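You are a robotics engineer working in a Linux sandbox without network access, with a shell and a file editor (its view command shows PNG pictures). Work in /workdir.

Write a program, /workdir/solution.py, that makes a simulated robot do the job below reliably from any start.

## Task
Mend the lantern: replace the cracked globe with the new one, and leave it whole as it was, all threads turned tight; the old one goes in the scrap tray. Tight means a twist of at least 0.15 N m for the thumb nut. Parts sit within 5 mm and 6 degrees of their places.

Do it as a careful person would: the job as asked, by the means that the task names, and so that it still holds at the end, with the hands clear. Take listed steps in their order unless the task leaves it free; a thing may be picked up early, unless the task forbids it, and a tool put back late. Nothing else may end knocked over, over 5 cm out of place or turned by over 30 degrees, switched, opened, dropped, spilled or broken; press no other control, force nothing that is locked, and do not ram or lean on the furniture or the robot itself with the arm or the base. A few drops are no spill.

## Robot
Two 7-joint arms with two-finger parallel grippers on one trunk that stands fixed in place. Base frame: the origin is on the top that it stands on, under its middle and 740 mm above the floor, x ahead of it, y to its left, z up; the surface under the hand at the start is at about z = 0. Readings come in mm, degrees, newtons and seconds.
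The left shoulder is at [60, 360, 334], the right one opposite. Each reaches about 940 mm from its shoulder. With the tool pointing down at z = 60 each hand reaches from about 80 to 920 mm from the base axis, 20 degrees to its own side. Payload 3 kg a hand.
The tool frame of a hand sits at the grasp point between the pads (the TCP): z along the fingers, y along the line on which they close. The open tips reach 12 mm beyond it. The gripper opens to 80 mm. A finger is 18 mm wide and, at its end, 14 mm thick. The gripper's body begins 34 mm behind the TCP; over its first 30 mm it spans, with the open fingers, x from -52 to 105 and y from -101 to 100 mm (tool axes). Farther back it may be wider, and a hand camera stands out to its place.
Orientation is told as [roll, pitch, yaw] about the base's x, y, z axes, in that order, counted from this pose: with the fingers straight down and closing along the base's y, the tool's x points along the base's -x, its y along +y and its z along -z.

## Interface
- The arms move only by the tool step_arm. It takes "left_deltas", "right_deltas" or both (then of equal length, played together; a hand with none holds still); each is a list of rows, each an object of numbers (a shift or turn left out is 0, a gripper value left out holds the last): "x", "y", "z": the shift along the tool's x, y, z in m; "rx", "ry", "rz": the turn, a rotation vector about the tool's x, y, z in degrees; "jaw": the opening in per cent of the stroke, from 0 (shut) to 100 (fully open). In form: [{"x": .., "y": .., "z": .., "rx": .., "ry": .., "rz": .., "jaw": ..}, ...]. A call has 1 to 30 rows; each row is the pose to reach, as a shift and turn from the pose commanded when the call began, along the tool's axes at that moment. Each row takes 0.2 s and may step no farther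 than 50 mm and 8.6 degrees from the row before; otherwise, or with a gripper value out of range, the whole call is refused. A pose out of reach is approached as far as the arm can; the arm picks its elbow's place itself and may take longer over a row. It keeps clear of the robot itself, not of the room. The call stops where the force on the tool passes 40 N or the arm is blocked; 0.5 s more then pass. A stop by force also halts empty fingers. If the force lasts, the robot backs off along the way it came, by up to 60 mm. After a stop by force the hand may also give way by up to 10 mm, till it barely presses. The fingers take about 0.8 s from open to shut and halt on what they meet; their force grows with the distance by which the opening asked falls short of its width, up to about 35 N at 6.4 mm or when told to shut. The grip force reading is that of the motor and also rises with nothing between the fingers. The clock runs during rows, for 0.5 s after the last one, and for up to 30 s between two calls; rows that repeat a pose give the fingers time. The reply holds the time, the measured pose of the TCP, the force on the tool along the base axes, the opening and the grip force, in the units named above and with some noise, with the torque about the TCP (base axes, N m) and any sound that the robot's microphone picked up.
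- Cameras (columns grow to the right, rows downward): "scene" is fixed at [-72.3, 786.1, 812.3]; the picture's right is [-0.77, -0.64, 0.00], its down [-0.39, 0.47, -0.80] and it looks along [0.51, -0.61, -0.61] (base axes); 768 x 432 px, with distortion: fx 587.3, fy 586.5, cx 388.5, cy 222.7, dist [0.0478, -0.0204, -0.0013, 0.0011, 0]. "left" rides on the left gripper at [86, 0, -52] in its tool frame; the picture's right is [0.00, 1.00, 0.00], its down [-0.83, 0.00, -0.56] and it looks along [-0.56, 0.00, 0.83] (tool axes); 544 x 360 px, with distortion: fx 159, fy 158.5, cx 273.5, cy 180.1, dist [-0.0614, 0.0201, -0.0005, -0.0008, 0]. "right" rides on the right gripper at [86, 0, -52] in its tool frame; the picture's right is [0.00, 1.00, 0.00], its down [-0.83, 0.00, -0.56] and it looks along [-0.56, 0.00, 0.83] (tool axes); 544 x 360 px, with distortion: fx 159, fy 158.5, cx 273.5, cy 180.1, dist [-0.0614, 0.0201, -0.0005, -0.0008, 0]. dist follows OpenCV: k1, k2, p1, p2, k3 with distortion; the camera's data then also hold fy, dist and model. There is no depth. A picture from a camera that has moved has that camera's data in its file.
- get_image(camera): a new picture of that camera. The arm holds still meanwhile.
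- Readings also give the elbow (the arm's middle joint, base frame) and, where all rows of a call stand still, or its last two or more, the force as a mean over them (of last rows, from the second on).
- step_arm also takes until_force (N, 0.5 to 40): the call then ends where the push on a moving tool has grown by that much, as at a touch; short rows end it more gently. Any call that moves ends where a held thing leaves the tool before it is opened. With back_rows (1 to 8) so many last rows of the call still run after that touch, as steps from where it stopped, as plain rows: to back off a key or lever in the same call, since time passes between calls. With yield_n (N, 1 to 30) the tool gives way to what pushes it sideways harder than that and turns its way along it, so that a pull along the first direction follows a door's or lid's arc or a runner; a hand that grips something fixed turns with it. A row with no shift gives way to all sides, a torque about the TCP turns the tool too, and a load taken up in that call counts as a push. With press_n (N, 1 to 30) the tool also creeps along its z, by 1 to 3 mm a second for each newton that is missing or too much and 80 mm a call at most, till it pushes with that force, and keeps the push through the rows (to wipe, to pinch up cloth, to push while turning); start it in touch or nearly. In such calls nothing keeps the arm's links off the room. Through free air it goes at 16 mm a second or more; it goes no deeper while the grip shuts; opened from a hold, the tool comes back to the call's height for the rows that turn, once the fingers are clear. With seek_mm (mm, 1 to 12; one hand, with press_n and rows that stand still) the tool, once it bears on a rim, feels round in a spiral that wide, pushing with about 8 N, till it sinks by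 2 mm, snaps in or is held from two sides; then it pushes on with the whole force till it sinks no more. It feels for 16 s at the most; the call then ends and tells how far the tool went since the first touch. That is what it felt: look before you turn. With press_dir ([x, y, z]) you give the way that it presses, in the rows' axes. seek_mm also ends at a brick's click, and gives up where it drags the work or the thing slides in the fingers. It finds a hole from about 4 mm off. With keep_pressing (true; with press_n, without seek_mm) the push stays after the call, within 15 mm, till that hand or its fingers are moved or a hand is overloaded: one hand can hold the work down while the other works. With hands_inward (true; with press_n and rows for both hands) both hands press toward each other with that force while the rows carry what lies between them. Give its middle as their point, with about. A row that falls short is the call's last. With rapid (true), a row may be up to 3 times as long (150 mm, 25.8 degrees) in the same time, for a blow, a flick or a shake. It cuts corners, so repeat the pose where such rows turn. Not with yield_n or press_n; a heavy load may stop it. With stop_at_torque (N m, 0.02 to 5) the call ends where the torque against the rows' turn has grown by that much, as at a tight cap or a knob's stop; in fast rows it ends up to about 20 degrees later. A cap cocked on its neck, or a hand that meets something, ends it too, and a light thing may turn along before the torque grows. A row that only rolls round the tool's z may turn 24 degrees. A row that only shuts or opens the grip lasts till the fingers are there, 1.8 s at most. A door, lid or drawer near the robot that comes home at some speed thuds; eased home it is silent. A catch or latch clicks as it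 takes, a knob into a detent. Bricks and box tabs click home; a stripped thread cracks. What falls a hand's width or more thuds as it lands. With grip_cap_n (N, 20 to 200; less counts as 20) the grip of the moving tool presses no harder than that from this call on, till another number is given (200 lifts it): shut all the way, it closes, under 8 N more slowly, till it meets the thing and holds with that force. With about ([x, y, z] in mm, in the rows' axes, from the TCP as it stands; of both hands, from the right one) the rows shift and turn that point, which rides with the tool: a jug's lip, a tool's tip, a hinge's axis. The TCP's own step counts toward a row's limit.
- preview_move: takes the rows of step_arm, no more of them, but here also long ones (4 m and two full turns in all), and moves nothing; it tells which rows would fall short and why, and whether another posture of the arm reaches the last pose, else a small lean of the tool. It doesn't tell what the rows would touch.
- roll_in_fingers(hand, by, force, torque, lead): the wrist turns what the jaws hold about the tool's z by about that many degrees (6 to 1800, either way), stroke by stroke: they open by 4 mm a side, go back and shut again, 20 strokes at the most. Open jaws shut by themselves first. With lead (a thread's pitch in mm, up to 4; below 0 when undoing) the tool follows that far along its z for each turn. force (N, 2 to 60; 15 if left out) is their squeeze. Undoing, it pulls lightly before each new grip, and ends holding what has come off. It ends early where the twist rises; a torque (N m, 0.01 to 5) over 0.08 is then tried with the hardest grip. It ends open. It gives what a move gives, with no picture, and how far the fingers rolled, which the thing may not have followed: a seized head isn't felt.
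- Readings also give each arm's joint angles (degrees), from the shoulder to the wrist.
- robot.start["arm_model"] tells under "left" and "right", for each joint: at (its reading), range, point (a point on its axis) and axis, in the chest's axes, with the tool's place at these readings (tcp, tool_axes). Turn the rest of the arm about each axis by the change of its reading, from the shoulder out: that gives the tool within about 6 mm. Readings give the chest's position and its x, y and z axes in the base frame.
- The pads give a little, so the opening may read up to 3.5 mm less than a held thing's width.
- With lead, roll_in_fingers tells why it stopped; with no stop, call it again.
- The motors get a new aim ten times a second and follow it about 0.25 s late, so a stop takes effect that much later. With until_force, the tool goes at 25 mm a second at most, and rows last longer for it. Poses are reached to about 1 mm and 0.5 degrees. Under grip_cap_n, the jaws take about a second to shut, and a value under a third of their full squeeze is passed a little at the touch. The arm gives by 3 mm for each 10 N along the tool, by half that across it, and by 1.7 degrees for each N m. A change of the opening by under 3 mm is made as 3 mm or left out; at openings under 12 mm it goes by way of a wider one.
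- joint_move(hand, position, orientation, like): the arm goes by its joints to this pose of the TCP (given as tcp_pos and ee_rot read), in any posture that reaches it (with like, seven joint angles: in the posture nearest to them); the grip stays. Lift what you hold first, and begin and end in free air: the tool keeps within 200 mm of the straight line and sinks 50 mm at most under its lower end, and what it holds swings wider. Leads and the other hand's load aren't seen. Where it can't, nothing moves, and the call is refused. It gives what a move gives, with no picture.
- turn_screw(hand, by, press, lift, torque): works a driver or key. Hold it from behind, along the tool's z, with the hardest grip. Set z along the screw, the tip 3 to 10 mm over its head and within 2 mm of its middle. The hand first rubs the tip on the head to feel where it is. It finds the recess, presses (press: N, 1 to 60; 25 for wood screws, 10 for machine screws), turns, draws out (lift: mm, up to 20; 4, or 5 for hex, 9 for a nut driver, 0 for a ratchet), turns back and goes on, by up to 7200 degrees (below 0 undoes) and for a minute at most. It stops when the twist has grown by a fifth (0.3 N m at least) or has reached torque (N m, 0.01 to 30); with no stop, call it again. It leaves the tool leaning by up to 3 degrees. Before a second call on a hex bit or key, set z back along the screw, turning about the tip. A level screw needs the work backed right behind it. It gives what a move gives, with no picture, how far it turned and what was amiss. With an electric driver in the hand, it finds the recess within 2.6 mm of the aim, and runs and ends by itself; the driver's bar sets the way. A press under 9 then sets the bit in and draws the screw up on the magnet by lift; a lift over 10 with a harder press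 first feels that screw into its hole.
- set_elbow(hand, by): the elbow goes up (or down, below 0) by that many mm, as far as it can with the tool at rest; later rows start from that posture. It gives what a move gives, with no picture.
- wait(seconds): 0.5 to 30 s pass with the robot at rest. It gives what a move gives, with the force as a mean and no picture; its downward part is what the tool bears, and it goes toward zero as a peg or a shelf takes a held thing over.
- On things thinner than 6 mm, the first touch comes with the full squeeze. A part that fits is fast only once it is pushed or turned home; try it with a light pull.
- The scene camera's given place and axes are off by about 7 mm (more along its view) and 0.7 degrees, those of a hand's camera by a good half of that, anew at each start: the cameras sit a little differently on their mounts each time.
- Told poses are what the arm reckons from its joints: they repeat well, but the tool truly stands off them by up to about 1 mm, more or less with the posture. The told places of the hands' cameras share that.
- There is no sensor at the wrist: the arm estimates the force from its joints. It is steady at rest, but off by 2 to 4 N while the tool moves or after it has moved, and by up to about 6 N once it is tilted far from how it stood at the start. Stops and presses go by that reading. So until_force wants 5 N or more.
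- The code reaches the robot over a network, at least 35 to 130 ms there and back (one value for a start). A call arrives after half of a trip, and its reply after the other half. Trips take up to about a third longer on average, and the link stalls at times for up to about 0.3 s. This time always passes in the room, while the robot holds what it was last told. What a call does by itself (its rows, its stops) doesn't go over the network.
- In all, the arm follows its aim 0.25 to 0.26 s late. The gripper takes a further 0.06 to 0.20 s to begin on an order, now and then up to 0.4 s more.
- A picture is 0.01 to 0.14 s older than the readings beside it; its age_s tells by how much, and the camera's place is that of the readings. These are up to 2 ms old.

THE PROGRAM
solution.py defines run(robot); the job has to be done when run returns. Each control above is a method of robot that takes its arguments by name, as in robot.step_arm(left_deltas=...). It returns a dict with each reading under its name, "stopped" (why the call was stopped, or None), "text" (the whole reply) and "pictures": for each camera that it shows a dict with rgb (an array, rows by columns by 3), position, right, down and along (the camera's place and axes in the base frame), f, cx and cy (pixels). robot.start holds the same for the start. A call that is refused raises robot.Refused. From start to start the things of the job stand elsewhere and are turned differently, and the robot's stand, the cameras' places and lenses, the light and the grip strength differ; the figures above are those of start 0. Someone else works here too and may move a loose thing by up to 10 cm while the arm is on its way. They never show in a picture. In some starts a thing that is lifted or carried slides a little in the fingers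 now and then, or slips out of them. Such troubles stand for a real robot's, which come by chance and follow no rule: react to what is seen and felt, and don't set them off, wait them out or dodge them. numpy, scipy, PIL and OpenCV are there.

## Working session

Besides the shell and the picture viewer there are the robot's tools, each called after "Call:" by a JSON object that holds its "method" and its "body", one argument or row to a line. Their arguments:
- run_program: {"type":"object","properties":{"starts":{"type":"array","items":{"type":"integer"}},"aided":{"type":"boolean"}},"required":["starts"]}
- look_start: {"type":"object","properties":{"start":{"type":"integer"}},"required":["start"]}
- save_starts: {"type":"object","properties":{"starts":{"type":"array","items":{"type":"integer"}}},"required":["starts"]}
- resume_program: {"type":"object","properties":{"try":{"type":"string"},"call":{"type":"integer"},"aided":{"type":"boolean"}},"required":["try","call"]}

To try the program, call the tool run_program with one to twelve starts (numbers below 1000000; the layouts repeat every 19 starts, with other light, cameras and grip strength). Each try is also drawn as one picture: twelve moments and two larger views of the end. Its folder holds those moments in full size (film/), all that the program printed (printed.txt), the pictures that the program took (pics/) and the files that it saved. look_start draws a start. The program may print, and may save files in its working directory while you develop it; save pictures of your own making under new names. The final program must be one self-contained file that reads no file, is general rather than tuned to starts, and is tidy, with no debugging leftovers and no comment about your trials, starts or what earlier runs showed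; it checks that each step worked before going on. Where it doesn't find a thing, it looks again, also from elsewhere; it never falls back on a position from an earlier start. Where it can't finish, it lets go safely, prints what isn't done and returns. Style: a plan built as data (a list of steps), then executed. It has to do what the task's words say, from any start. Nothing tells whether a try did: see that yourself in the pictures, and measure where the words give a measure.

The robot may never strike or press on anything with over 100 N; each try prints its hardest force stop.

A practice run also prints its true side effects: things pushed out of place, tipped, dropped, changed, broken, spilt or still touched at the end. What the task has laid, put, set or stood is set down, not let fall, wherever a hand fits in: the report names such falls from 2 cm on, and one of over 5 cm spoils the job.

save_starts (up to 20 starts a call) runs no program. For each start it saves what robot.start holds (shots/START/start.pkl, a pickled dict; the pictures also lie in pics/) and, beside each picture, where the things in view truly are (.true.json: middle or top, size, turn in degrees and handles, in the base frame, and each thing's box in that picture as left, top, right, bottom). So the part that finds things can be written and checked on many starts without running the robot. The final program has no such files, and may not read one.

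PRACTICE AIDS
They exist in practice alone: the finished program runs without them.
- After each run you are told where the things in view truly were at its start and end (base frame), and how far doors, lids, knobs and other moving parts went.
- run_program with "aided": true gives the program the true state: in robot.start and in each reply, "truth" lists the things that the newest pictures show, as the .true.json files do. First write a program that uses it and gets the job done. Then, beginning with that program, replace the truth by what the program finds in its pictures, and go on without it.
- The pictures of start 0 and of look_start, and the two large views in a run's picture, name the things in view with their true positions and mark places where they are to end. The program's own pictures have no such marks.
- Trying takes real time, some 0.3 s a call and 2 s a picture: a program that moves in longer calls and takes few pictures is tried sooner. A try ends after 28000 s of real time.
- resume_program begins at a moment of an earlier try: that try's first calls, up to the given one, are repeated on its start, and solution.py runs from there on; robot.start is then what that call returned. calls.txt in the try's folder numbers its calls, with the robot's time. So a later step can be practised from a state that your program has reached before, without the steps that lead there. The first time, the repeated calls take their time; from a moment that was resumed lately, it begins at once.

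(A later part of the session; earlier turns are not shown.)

```bash
cd /workdir && cat src/d_plan.py
```

```text
# ---------------------------------------------------------------- routes

TRAVEL_HEIGHT = 400.0
BACK_OFF = 70.0
AZIMUTHS = np.arange(0.0, 360.0, 15.0)
# Upright cylinders that belong to the robot: x, y, radius, top. The first is the working arm's own base.
OWN_POSTS = [(60, -360, 90, 420), (0, 0, 50, 130), (60, 0, 30, 125), (-25, 0, 30, 300), (-65, 0, 30, 500),
             (-110, 0, 35, 900), (60, 360, 95, 140), (60, 360, 60, 720), (10, 305, 50, 390), (110, 415, 50, 390)]
AMPLE = np.repeat([30.0, 12.0, 40.0], [len(Chain.HAND), 4, 9])   # gaps for the hand, the fingers and the forearm
GOOD_ROOM, LEAST_ROOM = 0.3, -0.1
# Shapes of a carry: the share of the way that slopes, the least height of the rest, and the cost.
ARCS = np.array([[0.4, 0, 0], [0, 0, 0.03], [0, 240, 0.2]])


@dataclass(frozen=True)
class Route:
    """Poses to go through. Its room to joint limits and to what stands about is 1 if ample, 0 if none."""
    way: np.ndarray = None
    posture: np.ndarray = None   # joint angles at the first pose
    room: float = -np.inf
    merit: float = -np.inf
    hold: Hold = None
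    goal: np.ndarray = None


def best_route(routes):
    return max(routes, key=lambda route: route.merit, default=Route())


def free_lift(lie):
    """How far a part has to rise from here before it may go sideways."""
    if on_lantern(lie.foot):
        return max(ROD_TOP + 18 - lie.foot[2], 0.0)
    return 40.0 if lie.lean < 10 else 80.0


def outside(across, above):
    """Distance from a cylinder, given those from its side and its top; below 0 inside."""
    return np.hypot(across.clip(0), above.clip(0)) + np.maximum(across, above).clip(max=0)


class Routes:
    """Finds ways for the arm."""

    def __init__(self, chain, world):
        self.chain, self.world = chain, world
        self.failed = []   # grasps that did not work out

    def clearance(self, q, part, hold, working):
        """Room round the arm and what it holds. A hand that is `working` on the lantern may come near it."""
        world = self.world
        centres, radii = self.chain.spheres(q, part.opening if part else 80.0)
        heights, forearm = centres[..., 2], np.arange(len(radii)) >= len(radii) - 9
        gaps = np.minimum(outside(world.room_at(centres), heights - FIXED_HEIGHT), world.wall - centres[..., 0])
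        gaps[:, forearm] = np.minimum(gaps, heights)[:, forearm]
        room, lowest = ((gaps - radii) / AMPLE).min(1), (heights - radii).min()
        if hold:
            tcp, tool, _, _ = self.chain.forward(q)
            foot = tcp + tool @ hold.foot - UP * part.shape.radius * apart(tool @ hold.axis, UP)[:, None]
            room = np.minimum(room, outside(world.room_at(foot) - part.shape.radius, foot[:, 2] - FIXED_HEIGHT) / 15)
            lowest = min(lowest, foot[:, 2].min())
        for index, post in enumerate(np.array([(*post, 0) for post in OWN_POSTS] + world.posts(without=part))):
            radius, top, bottom = post[2:]
            if top < lowest - 40:
                continue
            gaps = outside(apart(centres, post) - radius, np.maximum(heights - top, bottom - heights)) - radii
            gaps /= AMPLE if top > 45 else AMPLE.clip(max=15)
            hand = gaps[:, ~forearm].min(1)
            if hold:
                hand = np.minimum(hand, outside(apart(foot, post) - radius - part.shape.radius, foot[:, 2] - top) / 15)
            if not (working and apart(post, world.lantern) < 1):
                room = np.minimum(room, hand)
            if index:
                room = np.minimum(room, gaps[:, forearm].min(1))
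        return room

    def follow(self, q, ways, part=None, hold=None, working=False):
        """Follow ways (n by k by 5) from postures q. Returns room, degrees of joint travel, last postures."""
        room, travel = np.ones(len(q)), np.zeros(len(q))
        for a, b in zip(ways.transpose(1, 0, 2)[:-1], ways.transpose(1, 0, 2)[1:]):
            count = int(np.ceil(max(np.linalg.norm((b - a)[:, :3], axis=1).max() / 45,
                                    np.abs(b - a)[:, 3:].max() / 14, 1)))
            for k in range(1, count + 1):
                new, miss = self.chain.reach(q, a + (b - a) * k / count, 3)
                travel += np.abs(new - q).max(1)
                q, margin = new, self.chain.margin_ahead(q, new)
                room = np.minimum.reduce([room, (margin - 4) / 22 - 2 * (miss > 4), (q[:, 3] - 32) / 20,
                                          self.clearance(q, part, hold, working)])
        return room, travel, q

    def posture(self, pose, now):
        """A posture for a pose in free air, not far from the present one."""
        _, q = self.chain.postures(pose[None])
        if not len(q):
            raise Trouble("a lookout is out of reach")
        return q[(self.chain.margin(q).clip(max=25) * 8 - np.abs(q[:, 2]) - np.abs(q - now).max(1) / 3).argmax()]

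    def circuit(self, spot, stations):
        """The best way down to a spot and through stations (distance, turn, tilt) that point at it."""
        poses = [drawn_back(make_pose(spot, AZIMUTHS + turn, tilt), distance) for distance, turn, tilt in stations]
        ways = np.stack([at_height(poses[0], TRAVEL_HEIGHT), *poses, at_height(poses[-1], TRAVEL_HEIGHT)], 1)
        index, q = self.chain.postures(ways[:, 0])
        if not len(q):
            return Route()
        room, travel, _ = self.follow(q, ways[index])
        merit = room - (travel + np.abs(q[:, 2])) / 1000
        return best_route(map(Route, ways[index], q, room, merit))

    def carries(self, hold, q, starts, goals, turn):
        """Ways on from lifted poses to set the part down at one of the goals, best turned by `turn`.

        Returns for each the index of its start, the way, the goal, its room and its cost.
        """
        part, working = hold.part, on_lantern(goals[0])
        keeps_turn = working and part.period and turn is not None
        turns = np.arange(-360.0, 361.0, 30.0) + (wrap(turn) if keeps_turn else 0)
        *picks, by = grid(range(len(q)), range(len(goals)), range(len(ARCS)),
                          turns[np.abs(turns) <= 270]).reshape(-1, 4).T
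        index, choice, arc = np.array(picks, int)
        first, goal, (slope, least, arc_cost) = starts[index], np.array(goals)[choice], ARCS[arc].T
        down = hold.down_on(goal, first[:, 3] + by)
        over, back = raised(down, free_lift(standing(goals[0]))), drawn_back(down, BACK_OFF)
        top = np.maximum.reduce([first[:, 2], over[:, 2], least])
        vias = [at_height(end + (slope * (end[:, 2] < top))[:, None] * (other - end), top)
                for end, other in ((first, over), (over, first))]
        ways = np.stack([first, *vias, over, down, back, at_height(back, TRAVEL_HEIGHT)], 1)
        room, travel, last = self.follow(q[index], ways[:, :4], part, hold)
        room_down, _, last = self.follow(last, ways[:, 3:5], part, hold, working)
        room_away, _, _ = self.follow(last, ways[:, 4:], part, None, working)
        cost = travel / 1000 + arc_cost + 0.15 * choice + hold.landing[0] / 25
        if keeps_turn:
            cost += 0.9 * (np.abs(wrap((by - turn) * 360 / part.period)) > 1)
        return index, ways, goal, np.minimum.reduce([room, room_down, room_away]), cost

    def way_out(self, grasp, lie):
        """Where a part is taken first: straight up, or back along the fingers from beside something tall."""
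        world, back = self.world, 0.0
        if not (on_lantern(lie.foot) or world.in_tray(lie.foot)):
            back = BACK_OFF * (min(apart(lie.foot, world.lantern) - 64, world.room_at(lie.foot)) < 90)
        return at_height(drawn_back(grasp, back), grasp[..., 2] + free_lift(lie))

    def carry(self, hold, q, start, goals, turn):
        """The best way on with a part in the hand."""
        lifted = self.way_out(start, hold.lie(start[:3], tool_axes(*start[3:])))
        _, _, q = self.follow(q[None], np.array([[start, lifted]]))
        _, ways, goal, room, cost = self.carries(hold, q, lifted[None], goals, turn)
        best = (room - cost - 10 * (room < LEAST_ROOM)).argmax()
        return Route(ways[best], q[0], room[best], room[best] - cost[best], hold, goal[best])

    def fetch(self, part, lie, goals, turn=None, azimuths=AZIMUTHS, tilt=None, short=None):
        """The best way to a part, from one of the azimuths, that also leads on to one of the goals."""
        tilt, short = part.tilt if tilt is None else tilt, part.short if short is None else short
        hold = Hold.planned(part, lie, azimuths[0], tilt, short)
        grasp = hold.pose(lie.foot, azimuths, tilt)
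        near = drawn_back(grasp, BACK_OFF)
        ways = np.stack([at_height(near, TRAVEL_HEIGHT), near, grasp, self.way_out(grasp, lie)], 1)
        index, q = self.chain.postures(ways[:, 0])
        if not len(q):
            return Route()
        ways = ways[index]
        room, travel, last = self.follow(q, ways, part, working=on_lantern(lie.foot))
        if room.max() < LEAST_ROOM:
            return Route()
        cost = (travel / 4 + np.abs(q[:, 2])) / 1000
        for failed in self.failed:
            cost += 0.4 * (np.abs(wrap(ways[:, 2] - failed)).max(1) < 20)
        keep = np.argsort(cost - room)[:24 // len(goals)]
        index, _, goal, room_on, cost_on = self.carries(hold, last[keep], ways[keep, -1], goals, turn)
        index = keep[index]
        room = np.minimum(room[index], room_on)
        merit = room - cost[index] - cost_on - 10 * (room < LEAST_ROOM)
        best = merit.argmax()
        return Route(ways[index[best]], q[index[best]], room[best], merit[best], hold, goal[best])

    def rescue(self, part, lie):
        """The best way to take a part that is tipped or hemmed in, so as to stand it on an open spot.

        A small one that lies too close to something for that is taken anyhow, and put down as it lay.
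        """
        goals = self.open_spots(part)
        tilts = (-25.0, -10.0, 10.0, 30.0, 45.0, 55.0) + (SIDE_TILT,) * bool(part.tilt)
        sides = [AZIMUTHS] if abs(lie.axis[2]) > 0.98 else bearing(lie.axis) + np.array([[0.0], [180.0]])
        route = best_route(self.fetch(part, lie, goals, None, azimuths, tilt)
                           for azimuths, tilt in product(sides, tilts))
        if route.room < GOOD_ROOM / 2 and not part.tilt:
            lump = standing(self.world.surface(lie.at(part.shape.height / 2)))
            goals = [goal for goal in goals if apart(goal, lump.foot) > 50] or goals
            anyhow = best_route(self.fetch(part, lump, goals, None, AZIMUTHS, tilt, short)
                                for tilt, short in product(tilts, (0.0, 6.0)))
            if anyhow.room > route.room + 0.1:
                return anyhow
        return route

    def spots(self, part, from_tall, shunned=()):
        """Free spots for a part, within easy reach and near the lantern, the best first."""
        world = self.world
        posts = world.posts(without=part) + [(*spot[:2], 30, 90, 0) for spot in (world.tray, *shunned)]
        posts += [(*last[:2], 100, other.shape.height, 0) for other, last in world.lost.items() if last is not None]
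        lack = from_tall + 20 - world.free
        for post in np.array(posts, float):
            lack = np.maximum(lack, (from_tall if post[3] > 45 else part.shape.radius + 40) + post[2] - apart(CELLS, post))
        stretch = np.abs(apart(CELLS, self.chain.shoulder) - 520) - 110
        faults = 25 * lack.clip(0) + 2 * stretch.clip(0) + apart(CELLS, world.lantern)
        return peaks(-faults, 4, 110, -faults.min() - 350)

    def parking(self, part, *shunned):
        return self.spots(part, 150 if part.tilt else 120, shunned)

    def open_spots(self, part):
        """Spots with room for the hand to lean every way."""
        return self.spots(part, 200)[:2]
```

```bash
cd /workdir && cat src/g_job.py
```

```text
# ---------------------------------------------------------------- the job

IDLE_POSTURE = np.array([42.0, 0, -95, 105, 0, 75, 0])   # the left arm, out of the way
LOOKOUTS = np.array([[350, -60, 480, 180, 25], [330, -270, 430, 190, 25], [620, -330, 430, 260, 25],
                     [600, -10, 430, 100, 25], [320, 150, 430, 170, 25]], float)
LOOKOUT_SHIFTS = [[0, 0, 0, 0, 0], [-30, 30, 0, 15, 0], [10, -40, 0, -15, 0]]
# Stations of a close look at a spot: distance, turn, tilt.
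ROUND_THE_LANTERN = [(330, 0, 0), (290, 90, 0), (330, 180, 0)]
ROUND_A_PART = [np.array([(distance, k * turn, tilt) for k in range(3)], float)
                for distance, turn, tilt in ((80, 90, 0), (90, 45, 25), (120, 30, 45), (150, 90, 0), (170, 20, 60),
                                             (110, 10, -20), (140, 10, 35), (240, 20, 0))]
FEELING_ROUND = [np.zeros(3)] + [radius * heading(first + angle) for radius, first in ((1.25, 45), (2.5, 0))
                                 for angle in (0, 180, 90, 270)]
TIGHT = 0.25   # N m; the task asks for 0.15 at least
TRIES = 10


class Job:
    def __init__(self, robot):
        self.robot = robot
        self.arm = Arm(robot, "right")
        self.camera = Camera(np.zeros(6))
        self.world = World()
        self.routes = Routes(self.arm.chain, self.world)
        self.shifts = cycle(LOOKOUT_SHIFTS)
        self.hold = None
        # How far a part is turned from how it sat on the lantern; while it is held, less the hand's azimuth.
        self.turns = dict.fromkeys(self.world.stack, 0.0)

    # The steps of the plan.

    def make_room(self):
        Arm(self.robot, "left").swing_to(IDLE_POSTURE)

    def look_round(self):
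        """Find everything afresh."""
        world, shift = self.world, next(self.shifts)
        views = [self.look_from(pose + shift) for pose in LOOKOUTS]
        world.find_lantern(views)
        world.find_tray(views)
        if not self.camera.mount.any():
            world.map_table(views)
            self.calibrate(views)
            world.find_tray(views)
            world.map_table(views)
        for view in views:
            world.note_missing(view)
            view.hide_part(world.lantern_shape(), standing(world.lantern))
        for part in list(world.lost):
            self.search(part, views)
        if not world.background:
            for view in views:
                view.hide_part(NEW_GLOBE.shape, world.lie(NEW_GLOBE))
            world.background = views

    def set_aside(self, part):
        self.bring(part, partial(self.routes.parking, part))

    def scrap(self, part):
        world = self.world
        if not world.in_tray(world.lie(part).at(part.shape.height / 2)):
            self.bring(part, lambda: [world.tray + UP * TRAY_FLOOR])

    def fit(self, part):
        self.bring(part, lambda: [self.world.lantern + UP * part.seat])

    def tighten(self, part):
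        world = self.world
        if part not in world.stack:
            self.fit(part)
        self.glance()
        self.reach(self.routes.fetch(part, world.lie(part), [world.lie(part).foot]))
        tight = self.roll("torque asked for", by=1800, lead=1.0, torque=TIGHT)
        self.back_off(part)
        views = self.look_over(world.lantern, ROUND_THE_LANTERN)
        if not (self.find_on_lantern(part, views, NUT_HOME, within=1.5) and tight):
            self.fit(part)
            raise Trouble("it did not run down tight")

    def look_it_over(self):
        self.look_round()
        self.scrap(OLD_GLOBE)
        self.rise()

    # Looking.

    def look(self):
        return View(self.robot.get_image(camera=self.arm.hand)["pictures"][self.arm.hand], self.arm, self.camera)

    def look_from(self, pose):
        self.travel(self.routes.posture(pose, self.arm.joints))
        return self.look()

    def look_over(self, spot, *circuits):
        """Views of a spot from the first of the circuits that has room."""
        for stations in circuits:
            route = self.routes.circuit(spot, stations)
            if route.room > GOOD_ROOM:
                self.travel(route.posture)
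                views = []
                for pose in route.way[1:-1]:
                    self.arm.move(pose, step=40, opening=80)
                    views.append(self.look())
                return views
        raise Trouble("there is no room for a close look")

    def calibrate(self, views):
        """Find the camera's true place on the hand: all views then agree on where the lantern stands."""
        world = self.world
        match = Match(views + self.look_over(world.lantern, ROUND_THE_LANTERN), world.lantern_shape(),
                      standing(world.lantern))
        spread, reaches = [5, 5, 0, 0, 0, 4, 4, 6, 0.5, 0.5, 0.5], (12, 10, 8, 8, 6, 6, 4, 4, 3, 3, 2, 1.5, 1.5)
        tries = np.array([match.refine(depth * np.eye(11)[7], spread, reaches) for depth in (-5, 0, 5)])
        best = tries[match.scores(tries).argmax()]
        lie, score = match.result(best)
        if score < SURE:
            raise Trouble("the views of the lantern do not agree")
        world.lantern, self.camera.mount = lie.foot, best[5:]

    def glance(self):
        self.check(self.look_from(LOOKOUTS[0]))

    def check(self, view):
        gone = self.world.note_missing(view)
        if gone:
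            raise Trouble(f"the {gone[0]} is not where it was")

    def search(self, part, views):
        """Look closely wherever the views hint at a lost part, till there is no doubt."""
        world, last = self.world, self.world.lost[part]
        spots = world.likely_spots(views, part)
        if last is not None:
            spots.insert(0 if apart(last, world.lantern) < 80 else 2, world.lantern)
        found = [(None, 0.0)]
        for spot in spots:
            with suppress(Trouble):
                if spot is world.lantern:
                    return self.find_on_lantern(part, self.look_over(spot, ROUND_THE_LANTERN), part.seat)
                found.append(self.inspect(part, spot))
            if found[-1][1] > BEYOND_DOUBT:
                break
        self.note(part, *max(found, key=lambda item: item[1]))

    def inspect(self, part, spot):
        """How the part lies about a spot, if it is there, and the score."""
        circuits = [stations + [part.shape.height, 0, 0] for stations in ROUND_A_PART]
        return self.world.match_lie(self.look_over(spot, *circuits), part, spot, any_axes(part))

    def note(self, part, lie, score):
        if score < SURE:
            if part in self.world.loose:
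                self.world.lose(part, self.world.lie(part).foot)
            raise Trouble(f"the {part.name} is not in sight")
        self.world.place(part, lie)

    def find_on_lantern(self, part, views, expected, within=3.5):
        """Find a part on the rod. Returns whether it sits at the expected height."""
        world = self.world
        world.place(part, standing(world.lantern + UP * expected))
        try:
            world.follow_lantern(views)
            height, score = world.match_on_rod(views, part, expected)
        finally:
            world.lose(part, world.lantern)
        if score < SURE:
            raise Trouble(f"the {part.name} is not on the lantern")
        there = abs(height - expected) < within
        world.place(part, standing(world.lantern + UP * (expected if there else height)))
        return there

    def find_again(self, part):
        """Correct a part's place by one close view. Returns how far its middle is from where it was thought."""
        world, lie, middle = self.world, self.world.lie(part), part.shape.height / 2
        if part in world.stack:
            self.find_on_lantern(part, [self.look()], lie.foot[2])
        else:
            self.note(part, *world.match_lie([self.look()], part, lie.at(part.patch[1]), [lie.axis]))
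        return world.lie(part).at(middle) - lie.at(middle)

    def watch_hold(self):
        """See whether the part has slid down in the fingers. Returns the view."""
        arm, part, view = self.arm, self.hold.part, self.look()
        if arm.width < 8:
            raise Slipped("it is no longer in the fingers")
        match = Match([view], part.shape, self.hold.lie(arm.tcp, arm.axes), upright_basis(UP))
        tries = np.array([match.refine(-slide * np.eye(11)[0], [0.5, 0.7, 0.7], (2, 1.5)) for slide in range(0, 11, 2)])
        scores = match.scores(tries)
        if scores.max() > scores[0] + 0.17:
            self.hold = Hold.of(part, match.result(tries[scores.argmax()])[0], arm.tcp, arm.axes)
        view.hide_part(part.shape, self.hold.lie(arm.tcp, arm.axes))
        return view

    # Handling.

    def rise(self):
        if self.arm.tcp[2] < TRAVEL_HEIGHT - 5:
            self.arm.move(at_height(self.arm.pose, TRAVEL_HEIGHT), step=45)

    def travel(self, posture):
        self.rise()
        if np.abs(posture - self.arm.joints).max() > 1:
            self.arm.swing_to(posture)

    def bring(self, part, goals, may_clear=True):
        """Take a part to one of its goals. One that is tipped or hemmed in is first stood on a free spot."""
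        world, routes = self.world, self.routes
        self.glance()
        for _ in range(6):
            lie = world.lie(part)
            usual = routes.fetch(part, lie, goals(), self.turn_home(part)) if lie.lean < 10 else Route()
            rescue = Route() if usual.room > GOOD_ROOM or on_lantern(lie.foot) else routes.rescue(part, lie)
            neighbour = may_clear and max(usual.room, rescue.room) < 0 and world.neighbour(part)
            if neighbour:
                self.bring(neighbour, partial(routes.parking, neighbour, lie.foot), may_clear=False)
            elif rescue.room > usual.room + GOOD_ROOM:
                self.take(rescue, 8, part.opening - 3)
                self.note(part, *self.inspect(part, self.put([rescue.goal])))
            else:
                self.take(usual, part.width - 3.5, part.width + 3.5)
                return self.confirm(part, self.put(goals()))
        raise Trouble(f"the {part.name} does not stand")

    def confirm(self, part, goal):
        if not on_lantern(goal):
            self.note(part, *self.world.match_lie([self.look()], part, goal, [UP]))
        elif not self.find_on_lantern(part, [self.look()], part.seat, within=4.2):
            raise Trouble(f"the {part.name} does not sit down")

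    def turn_home(self, part, azimuth=0.0):
        return -self.turns[part] - azimuth if part in self.turns else None

    def reach(self, route):
        """Bring the open fingers round a part, by where a close view shows it."""
        if route.room < LEAST_ROOM:
            raise Trouble("there is no room for the arm")
        arm, world, part = self.arm, self.world, route.hold.part
        grasp = route.way[2]
        self.routes.failed.append(grasp)
        self.travel(route.posture)
        self.check(self.look())
        for back, allowed in ((BACK_OFF, 15), (40, 4)):
            before = world.lie(part)
            arm.move(drawn_back(grasp, back), step=40, opening=part.opening)
            shift = self.find_again(part)
            if np.linalg.norm(shift) > allowed:
                raise Trouble(f"the {part.name} has moved")
            swing = wrap(bearing(world.lie(part).axis) - bearing(before.axis)) if abs(before.axis[2]) < 0.98 else 0.0
            middle = before.at(part.shape.height / 2)
            grasp = make_pose(middle + shift + turned(grasp[:3] - middle, swing), grasp[3] + swing, grasp[4])
        if not arm.try_move(grasp, step=5, until_force=8):
            arm.settle(grasp)
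        if np.linalg.norm(arm.tcp - grasp[:3]) > 3:
            raise Trouble(f"something is in the way to the {part.name}")

    def roll(self, outcome, **turning):
        """Turn the nut in the fingers until the arm reports the outcome."""
        for _ in range(6):
            stopped = self.arm.call("roll_in_fingers", hand=self.arm.hand, force=30, **turning)
            if stopped:
                return outcome in stopped
        return False

    def unscrew(self):
        """Free the nut. One that only rests on the rod's tip lifts off without turning."""
        arm, start = self.arm, self.arm.pose
        if self.world.stack[NUT] > NUT.seat - 1.5:
            arm.jaws(0)
            if not arm.try_move(raised(start, 8), step=2, until_force=6):
                return
            arm.move(start)
        if not self.roll("come off", by=-1800, lead=-1.0):
            raise Trouble("the thumb nut does not come off")

    def take(self, route, narrowest, widest):
        self.reach(route)
        arm, world, part = self.arm, self.world, route.hold.part
        if part == NUT and part in world.stack:
            self.unscrew()
        arm.jaws(0)
        if not narrowest < arm.width < widest:
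            arm.jaws(part.opening)
            world.lose(part, world.lie(part).foot)
            raise Trouble(f"the fingers did not close on the {part.name}")
        self.hold = route.hold
        self.routes.failed.clear()
        world.drop(part)
        if part in self.turns:
            self.turns[part] -= arm.pose[3]

    def put(self, goals):
        """Carry what is held to the best of the goals, set it down and back off. Returns that goal."""
        arm, world, part = self.arm, self.world, self.hold.part
        start, lie = arm.pose, self.hold.lie(arm.tcp, arm.axes)
        route = self.routes.carry(self.hold, arm.joints, start, goals, self.turn_home(part, start[3]))
        if route.room < LEAST_ROOM or on_lantern(lie.foot) and arm.try_move(route.way[0], step=5, until_force=12):
            self.lay_down()
            raise Trouble(f"the {part.name} cannot be taken away")
        arm.move(*route.way[:4])
        view, goal, azimuth = self.watch_hold(), route.goal, route.way[4, 3]
        if on_lantern(goal) or world.in_tray(goal):
            self.check(view)
        if on_lantern(goal):
            self.slide_on(view, azimuth)
        else:
            self.set_down(goal, azimuth)
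        self.release(goal)
        self.back_off(part)
        return goal

    def press_down(self, goal, azimuth, slack):
        """Lower the part until it bears. Returns whether it is then within `slack` of its goal."""
        arm, down = self.arm, self.hold.down_on(goal, azimuth)
        if on_lantern(goal):
            arm.settle(at_height(down, arm.tcp[2]))
        for force in (6, 9):
            if not arm.try_move(raised(down, -10), step=5, until_force=force):
                raise Trouble(f"there is nothing under the {self.hold.part.name}")
            if arm.tcp[2] < down[2] + (slack if force > 6 else 2):
                return True
        return False

    def set_down(self, goal, azimuth):
        if not self.press_down(goal, azimuth, 14):
            self.world.avoided.append(goal)
            raise Trouble(f"something is in the way under the {self.hold.part.name}")

    def slide_on(self, view, azimuth):
        """Lower the part onto the lantern; where it catches, look again and try a little to the side."""
        world, part = self.world, self.hold.part
        for offset in FEELING_ROUND:
            with suppress(Trouble):
                world.follow_lantern([view])
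            if self.press_down(world.lantern + UP * part.seat + offset, azimuth, part.slack):
                return
            self.arm.move(raised(self.arm.pose, 8))
            view = self.watch_hold()
        raise Trouble(f"the {part.name} does not go on")

    def lay_down(self):
        """Lower what is held onto whatever is under it, and let it go."""
        self.arm.try_move(at_height(self.arm.pose, 0), step=5, until_force=6)
        self.release(self.arm.tcp)

    def release(self, spot):
        part, self.hold = self.hold.part, None
        self.world.lose(part, spot)
        if part in self.turns:
            self.turns[part] += self.arm.pose[3]
        self.arm.jaws(part.opening)

    def back_off(self, part):
        self.arm.move(drawn_back(self.arm.pose, BACK_OFF), step=20, opening=part.opening)

    # When things go wrong.

    def free_hand(self):
        """Set aside what is held, and go up."""
        if self.hold:
            self.put(self.routes.parking(self.hold.part))
        self.rise()
        self.arm.jaws(80)

    def note_slip(self):
        if self.hold:
            self.release(self.arm.tcp)
            self.arm.call("wait", seconds=3)

    def attempt(self, action, *parts):
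        """Do one step; after any trouble, take stock and try again."""
        for count in range(TRIES):
            try:
                try:
                    if count:
                        self.free_hand()
                        self.look_round()
                    action(self, *parts)
                    return True
                except Slipped:
                    self.note_slip()
                    raise
            except Trouble as trouble:
                print(f"  trouble: {trouble}")
        return False

    def let_go(self):
        """Leave the hand empty and clear, as gently as can be."""
        with suppress(Trouble):
            self.free_hand()
        with suppress(Trouble):
            if self.hold:
                self.lay_down()
            self.rise()


PLAN = [
    ("move the left arm out of the way", Job.make_room),
    ("find the lantern, the new globe and the scrap tray", Job.look_round),
    ("unscrew the thumb nut and set it aside", Job.set_aside, NUT),
    ("lift off the vent cap", Job.set_aside, CAP),
    ("lift off the shade", Job.set_aside, SHADE),
    ("lift off the globe guard", Job.set_aside, GUARD),
    ("put the cracked globe into the scrap tray", Job.scrap, OLD_GLOBE),
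    ("fit the new globe", Job.fit, NEW_GLOBE),
    ("put the globe guard back", Job.fit, GUARD),
    ("put the shade back", Job.fit, SHADE),
    ("put the vent cap back", Job.fit, CAP),
    ("set the thumb nut on its thread", Job.fit, NUT),
    ("turn the thumb nut tight", Job.tighten, NUT),
    ("look the work over", Job.look_it_over),
]


def run(robot):
    job = Job(robot)
    for index, (title, *step) in enumerate(PLAN):
        print(title)
        if not job.attempt(*step):
            job.let_go()
            print("Not done:", "; ".join(title for title, *_ in PLAN[index:]))
            return
    print("The lantern is mended.")
```

```bash
cd /workdir && cat src/a_head.py src/b_arm.py src/c_parts.py
```

```text
"""Mend the lantern: take it apart, scrap the cracked globe, fit the new one, build it up again.

The right arm does the work and finds everything with its own camera. Lengths are in mm, angles in
degrees, places in the base frame. A hand pose is [x, y, z, azimuth, tilt]: the camera's side of the
hand faces the azimuth, and the fingers lean that way from straight down by the tilt.
"""
from contextlib import suppress
from dataclasses import dataclass, replace
from functools import cached_property, partial
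from itertools import cycle, product

import cv2
import numpy as np
from scipy import ndimage
from scipy.spatial.transform import Rotation

UP = np.array([0.0, 0.0, 1.0])
FINGERS_DOWN = np.diag([-1.0, 1.0, -1.0])


class Trouble(Exception):
    """A step did not work out."""


class Slipped(Trouble):
    """The part is no longer in the fingers."""


# ---------------------------------------------------------------- poses and the arm's model

def wrap(angle):
    return (angle + 180.0) % 360.0 - 180.0


def unit(v):
    return v / np.maximum(np.linalg.norm(v, axis=-1, keepdims=True), 1e-9)


def grid(*spans):
    return np.stack(np.meshgrid(*spans, indexing="ij"), -1).astype(float)


def heading(angle):
    return np.array([np.cos(np.radians(angle)), np.sin(np.radians(angle)), 0.0])


def bearing(v):
    return float(np.degrees(np.arctan2(v[1], v[0])))


def apart(a, b):
    """Distance as seen from above."""
    return np.hypot(a[..., 0] - b[..., 0], a[..., 1] - b[..., 1])


def tool_axes(azimuth, tilt):
    """The tool's axes as columns, for one hand pose or an array of them."""
    a, t = np.broadcast_arrays(np.radians(azimuth), np.radians(tilt))
    x = np.stack([np.cos(t) * np.cos(a), np.cos(t) * np.sin(a), np.sin(t)], -1)
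    z = np.stack([np.sin(t) * np.cos(a), np.sin(t) * np.sin(a), -np.cos(t)], -1)
    return np.stack([x, np.cross(z, x), z], -1)


def make_pose(point, azimuth, tilt):
    shape = np.broadcast_shapes(np.shape(point)[:-1], np.shape(azimuth), np.shape(tilt))
    pose = np.empty(shape + (5,))
    pose[..., :3], pose[..., 3], pose[..., 4] = point, azimuth, tilt
    return pose


def drawn_back(pose, by):
    """The pose moved backward along the fingers."""
    return make_pose(pose[..., :3] - by * tool_axes(pose[..., 3], pose[..., 4])[..., 2], pose[..., 3], pose[..., 4])


def at_height(pose, z):
    pose = np.array(pose, float)
    pose[..., 2] = z
    return pose


def raised(pose, by):
    return at_height(pose, pose[..., 2] + by)


class Chain:
    """Kinematics of one arm, for many postures at once."""

    # Spheres round the hand and wrist, in the tool frame: x, y, z, radius.
    HAND = np.array([[0, y, -64, 33] for y in (-72, -36, 0, 36, 72)]
                    + [[-34, 0, -50, 20], [90, 0, -64, 24], [55, 0, -85, 18],
                       [0, 0, -115, 48], [0, -55, -125, 36], [0, 0, -165, 50], [0, 0, -210, 54]], float)

    def __init__(self, start, hand):
        model = start["arm_model"][hand]
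        chest, origin = np.array(start["chest axes"], float).T, np.array(start["chest position"], float)
        self.at, self.range = np.array(model["at"], float), np.array(model["range"], float)
        self.points = np.array(model["point"]) @ chest.T + origin
        self.axes = unit(np.array(model["axis"]) @ chest.T)
        self.tcp = chest @ model["tcp"] + origin
        self.tool = Rotation.from_matrix(chest @ np.array(model["tool_axes"]).T).as_matrix()
        self.shoulder = self.points[0]
        self.cross = np.cross(np.eye(3), self.axes[:, None])

    def forward(self, q):
        """TCP, tool axes, joint points and joint axes for postures q (n by 7)."""
        angle = np.radians(q - self.at)[..., None, None]
        turns = np.eye(3) + np.sin(angle) * self.cross + (1 - np.cos(angle)) * (self.cross @ self.cross)
        rot, shift = np.eye(3)[None], np.zeros((len(q), 3))
        points, axes = np.empty((2, len(q), 7, 3))
        for j in range(7):
            points[:, j], axes[:, j] = rot @ self.points[j] + shift, rot @ self.axes[j]
            rot = rot @ turns[:, j]
            shift = points[:, j] - rot @ self.points[j]
        return rot @ self.tcp + shift, rot @ self.tool, points, axes

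    def reach(self, q, poses, rounds):
        """Postures for the poses by least joint motion, as the arm finds them, and the miss in mm."""
        goal = tool_axes(poses[..., 3], poses[..., 4])
        for _ in range(rounds):
            tcp, tool, points, axes = self.forward(q)
            turn = Rotation.from_matrix(goal @ tool.transpose(0, 2, 1)).as_rotvec()
            error = np.concatenate([(poses[..., :3] - tcp) / 1000, turn], 1)
            jac = np.concatenate([np.cross(axes, tcp[:, None] - points) / 1000, axes], 2)
            step = jac @ np.linalg.solve(jac.transpose(0, 2, 1) @ jac + 1e-5 * np.eye(6), error[..., None])
            step = np.degrees(step[..., 0])
            q = q + step * np.minimum(1, 20 / np.abs(step).max(1).clip(1e-9))[:, None]
            q = q.clip(self.range[:, 0], self.range[:, 1])
        return q, 1000 * np.linalg.norm(error * [1, 1, 1, 0.2, 0.2, 0.2], axis=1)

    def postures(self, poses):
        """Elbow-up postures for each pose: (index of the pose, joint angles)."""
        seeds = np.array([[-swing * 0.7, 30, swing, 110, wrist, 70, roll] for swing in (-45, 0, 45)
                          for wrist, roll in ((0, -90), (0, 30), (70, 30), (-70, -30))], float)
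        index = np.repeat(np.arange(len(poses)), len(seeds))
        q = np.tile(seeds, (len(poses), 1))
        away = poses[index, :2] - self.shoulder[:2]
        q[:, 0] += np.degrees(np.arctan2(away[:, 1], away[:, 0])) * self.axes[0, 2]
        q, miss = self.reach(q, poses[index], 22)
        good = (miss < 0.5) & (self.margin(q) > 8) & (np.abs(q[:, 2]) < 85)
        index, q = index[good], q[good]
        _, first = np.unique(np.column_stack([index, np.round(q[:, [2, 4, 6]] / 30)]), axis=0, return_index=True)
        return index[first], q[first]

    def margin(self, q):
        return np.minimum(q - self.range[:, 0], self.range[:, 1] - q).min(-1)

    def margin_ahead(self, q, new):
        """Degrees left to the limits that the joints move toward between two postures."""
        left = np.where(new > q, self.range[:, 1] - new, new - self.range[:, 0])
        return np.where(np.abs(new - q) > 0.3, left, 90).min(-1)

    def spheres(self, q, opening):
        """Centres and radii of spheres that cover the hand and, the last nine, the forearm."""
        tcp, tool, points, axes = self.forward(q)
        fingers = [[0, side * (opening / 2 + out), z, radius] for side in (-1, 1)
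                   for out, z, radius in ((7, 3, 9), (16, -18, 12))]
        hand = np.vstack([self.HAND, fingers])
        wrist, along, pin = points[:, 4], axes[:, 4], axes[:, 5]
        arm = [(wrist - 25 * pin, 56), (wrist + 25 * pin, 56), (wrist + 75 * pin, 56),
               (wrist - 90 * along + 85 * pin, 42), (wrist - 170 * along + 55 * pin, 48),
               (wrist - 240 * along, 62), (wrist - 320 * along, 64),
               (points[:, 3] + 55 * axes[:, 3], 64), (points[:, 3] - 55 * axes[:, 3], 64)]
        centres = tcp[:, None] + hand[:, :3] @ tool.transpose(0, 2, 1)
        return (np.concatenate([centres, np.stack([c for c, _ in arm], 1)], 1),
                np.concatenate([hand[:, 3], [r for _, r in arm]]))


class Arm:
    """Moves one arm and keeps its latest readings."""

    def __init__(self, robot, hand):
        self.robot, self.hand, self.reply = robot, hand, robot.start
        self.chain = Chain(robot.start, hand)

    def read(self, name):
        return np.array(self.reply[f"{self.hand}_{name}"], float)

    @property
    def joints(self):
        return self.read("joint angles")

    @property
    def width(self):
        return float(self.read("gripper_width"))

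    @property
    def tcp(self):
        return self.read("tcp_pos")

    @property
    def axes(self):
        return Rotation.from_euler("xyz", self.read("ee_rot"), degrees=True).as_matrix() @ FINGERS_DOWN

    @property
    def pose(self):
        axes = self.axes
        facing = np.cross(UP, axes[:, 1])
        return make_pose(self.tcp, bearing(facing), np.degrees(np.arctan2(axes[:, 2] @ unit(facing), -axes[2, 2])))

    def call(self, name, **arguments):
        try:
            self.reply = getattr(self.robot, name)(**arguments)
        except self.robot.Refused as refusal:
            raise Trouble(f"{name} was refused: {refusal}") from refusal
        if "left the tool" in (self.reply["stopped"] or ""):
            raise Slipped("it slipped out of the fingers")
        return self.reply["stopped"]

    def rows(self, rows, **options):
        return self.call("step_arm", **{f"{self.hand}_deltas": rows}, **options)

    def try_move(self, *poses, step=30.0, opening=None, **options):
        """Go straight from pose to pose, at most `step` a row. Returns why it stopped, or None.

        The turn to the first pose takes the shorter way round; later ones are taken as written.
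        """
        way = np.array(poses, float)
        last = self.pose
        last[3] = way[0, 3] - wrap(way[0, 3] - last[3])
        path = []
        for k, pose in enumerate(way):
            span = pose - last
            if k < len(way) - 1 and np.abs(span).max() < 1.5:
                continue
            count = int(np.ceil(max(np.linalg.norm(span[:3]) / step, np.linalg.norm(span[3:]) / 7.0, 1)))
            path += [last + span * n / count for n in range(1, count + 1)]
            last = pose
        while path:
            tcp, axes, rows, first = self.tcp, self.axes, [], path[0]
            while path and len(rows) < 30 and np.abs(path[0] - first)[3:].sum() < 160:
                pose = path.pop(0)
                turn = Rotation.from_matrix(axes.T @ tool_axes(*pose[3:])).as_rotvec(degrees=True)
                values = [*(axes.T @ (pose[:3] - tcp) / 1000), *turn]
                rows.append(dict(zip(("x", "y", "z", "rx", "ry", "rz"), map(float, values))))
                if opening is not None:
                    rows[-1]["jaw"] = opening / 0.8
            stopped = self.rows(rows, **options)
            if stopped:
                return stopped
            if np.linalg.norm(self.tcp - pose[:3]) > 5 or np.abs(wrap(self.pose - pose)[3:]).max() > 3:
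                return "it fell short"
        return None

    def move(self, *poses, **options):
        stopped = self.try_move(*poses, **options)
        if stopped:
            raise Trouble(f"the {self.hand} arm did not get there: {stopped}")

    def settle(self, pose, within=0.3):
        """Correct the pose until it is met closely."""
        for _ in range(4):
            turn = Rotation.from_matrix(self.axes.T @ tool_axes(*pose[3:])).magnitude()
            if np.linalg.norm(self.tcp - pose[:3]) < within and np.degrees(turn) < within:
                break
            self.move(pose)

    def jaws(self, opening):
        self.rows([{"jaw": opening / 0.8}])

    def swing_to(self, q):
        """Go by the joints to this posture."""
        tcp, tool, _, _ = self.chain.forward(q[None])
        angles = Rotation.from_matrix(tool[0] @ FINGERS_DOWN).as_euler("xyz", degrees=True)
        stopped = self.call("joint_move", hand=self.hand, position=tcp[0].tolist(),
                            orientation=angles.tolist(), like=q.tolist())
        if stopped:
            raise Trouble(f"the {self.hand} arm did not get there: {stopped}")


# ---------------------------------------------------------------- the lantern's parts

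ROD_TOP = 258.5
NUT_HOME = 248.2   # height of the nut's foot when it is screwed down
TRAY_FLOOR = 4.0
SIDE_TILT = 65.0   # the rod would meet the palm of a hand that took the guard or a globe from above


@dataclass(frozen=True)
class Shape:
    """A round body. Circles: (radius, height) of its edges. Solids: (low, high, their radii, bore)."""
    circles: tuple
    solids: tuple = ()

    @property
    def radius(self):
        return max(radius for radius, _ in self.circles)

    @property
    def height(self):
        return max(height for _, height in self.circles)

    def with_on_top(self, other, seat):
        return Shape(self.circles + tuple((radius, height + seat) for radius, height in other.circles),
                     self.solids + tuple((low + seat, high + seat, *rest) for low, high, *rest in other.solids))


@dataclass(frozen=True, eq=False)
class Part:
    name: str
    shape: Shape
    colour: str
    patch: tuple            # radius and height of a ring on it that has this colour
    seat: float             # height of its foot where it is put on the lantern
    tip: float              # the fingertips reach down to this height over its foot
    width: float            # opening of the fingers on it
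    opening: float          # opening to come and go with
    tilt: float = 0.0
    short: float = 0.0      # a tilted hand stays this far short of its axis
    foot_tip: float = 0.0   # the fingertips reach up to this height when they come from its foot
    slack: float = 12.0     # it is home when it bears within this height over its seat
    period: float = 0.0     # it goes back turned as it was, give or take this angle (0: any turn will do)
    leans: tuple = (0, 90)  # it can rest with its axis at these angles to the vertical
    two_way: bool = False   # both ends are alike
    plain: tuple = ()       # circles on its top that show no edge, where its underside would


BASE = Shape(((41.3, 117), (26, 122.5), (63.5, 48.5), (63.5, 0)),
             ((0, 48.5, 63.5, 63.5, 0), (48.5, 80, 63.5, 40, 0), (112, 117, 41.3, 41.3, 0)))
GLASS = Shape(((29.2, 82), (29.2, 48), (29.2, 34), (29.2, 0)))

NUT = Part("thumb nut",
           Shape(((3, 14), (11.5, 14), (12.5, 5), (7, 0), (3, 0)), ((5, 13.5, 12.5, 12.5, 0), (0, 5, 7, 7, 0))),
           "brass", patch=(7.5, 9.5), seat=254.3, tip=2.5, width=23.7, opening=46,
           foot_tip=11.5, slack=2.1, leans=(0, 90, 180), plain=((6.5, 14), (7.3, 14), (8, 14)))
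CAP = Part("vent cap", Shape(((3.5, 16), (23, 17), (23, 0), (3.5, 1)), ((0, 17, 23, 23, 5),)),
           "grey", patch=(14, 8.5), seat=231.5, tip=2.5, width=44.6, opening=70,
           period=360, two_way=True)
SHADE = Part("lantern shade",
             Shape(((54, 2.2), (10.8, 24), (3.5, 23)), ((0, 12, 54, 11, 5), (12, 24, 10.8, 10.8, 5))),
             "green", patch=(38, 6), seat=208, tip=13.5, width=21.2, opening=48, period=360, leans=(0,))
GUARD = Part("globe guard",
             Shape(((21, 97.5), (36.4, 86.5), (36.5, 3), (32.5, 3)),
                   ((84, 97.5, 24, 24, 21), (82, 86.5, 36.4, 36.4, 21))),
             "grey", patch=(30, 86), seat=118, tip=87.8, width=47.5, opening=80, tilt=SIDE_TILT,
             short=5.5, foot_tip=16, period=90, leans=(0, 90, 180))
NEW_GLOBE = Part("new globe", GLASS, "grey", patch=(29, 41), seat=118, tip=60, width=57, opening=80,
                 tilt=SIDE_TILT, slack=2.1, two_way=True)
OLD_GLOBE = replace(NEW_GLOBE, name="cracked globe")


@dataclass(frozen=True)
class Lie:
    """How a round thing lies: the middle of its foot, and the direction from foot to top."""
    foot: np.ndarray
    axis: np.ndarray

    @property
    def lean(self):
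        return float(np.degrees(np.arccos(np.clip(self.axis[2], -1, 1))))

    def at(self, height):
        return self.foot + height * self.axis

    def ring(self, radius, height, count=24):
        first = unit(np.cross(self.axis, np.eye(3)[np.abs(self.axis).argmin()]))
        angle = np.linspace(0, 2 * np.pi, count, endpoint=False)[:, None]
        return self.at(height) + radius * (np.cos(angle) * first + np.sin(angle) * np.cross(self.axis, first))

    def lowest(self, shape):
        slope = np.hypot(*self.axis[:2])
        return min(self.at(height)[2] - radius * slope for radius, height in shape.circles + ((0, 0),))


def standing(foot):
    return Lie(np.array(foot, float), UP)


def resting(part, spot, axis):
    """The part on the surface at `spot`, with its coloured ring over that spot."""
    lie = Lie(spot - part.patch[1] * axis, axis)
    return Lie(lie.foot + UP * (spot[2] - lie.lowest(part.shape)), axis)


def tip_depth(tilt):
    """How far the fingertips' lowest edge lies under the TCP."""
    return 12 * abs(np.cos(np.radians(tilt))) + 9 * abs(np.sin(np.radians(tilt)))


def body_depth(tilt):
    """How far the rest of the hand reaches under the TCP."""
    return (Chain.HAND[:, 3] - Chain.HAND[:, :3] @ tool_axes(0, tilt)[2]).max()


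@dataclass(frozen=True)
class Hold:
    """A part in the fingers: its foot and axis in the tool frame."""
    part: Part
    foot: np.ndarray
    axis: np.ndarray

    @classmethod
    def of(cls, part, lie, tcp, axes):
        return cls(part, (lie.foot - tcp) @ axes, lie.axis @ axes)

    @classmethod
    def planned(cls, part, lie, azimuth, tilt, short):
        """The hold of a hand that takes the part across its round side, at the end that faces the hand."""
        axes = tool_axes(azimuth, tilt)
        level = cls.of(part, lie, lie.foot, axes).level
        along = part.tip + tip_depth(level) if abs(level) < 100 else part.foot_tip - tip_depth(level)
        tcp = lie.at(along) + short * np.sign(round(level)) * np.cross(axes[:, 1], lie.axis)
        tcp[2] = max(tcp[2], lie.lowest(part.shape) + max(tip_depth(tilt), body_depth(tilt)) + 1.5)
        return cls.of(part, lie, tcp, axes)

    @property
    def level(self):
        """The hand's tilt at which the part is upright."""
        return float(np.degrees(np.arctan2(self.axis[0], -self.axis[2])))

    def lie(self, tcp, axes):
        return Lie(tcp + axes @ self.foot, axes @ self.axis)

    def pose(self, foot, azimuth, tilt):
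        return make_pose(foot - tool_axes(azimuth, tilt) @ self.foot, azimuth, tilt)

    @cached_property
    def landing(self):
        """How the part is set down: upright, or else on its side, as nearly as the hand's bulk allows.

        Gives the degrees that it falls short by, the hand's tilt and the height of the part's foot.
        """
        options = []
        for tilt in np.arange(-50, 80) + self.level % 1:
            lie = self.lie(np.zeros(3), tool_axes(0, tilt))
            height = -lie.lowest(self.part.shape)
            if height > body_depth(tilt) + 1:
                options.append((min(lie.lean, 30 + abs(lie.lean - 90)), tilt, height + lie.foot[2]))
        return min(options)

    def down_on(self, spot, azimuth):
        _, tilt, height = self.landing
        return self.pose(spot + UP * height, azimuth, tilt)
```

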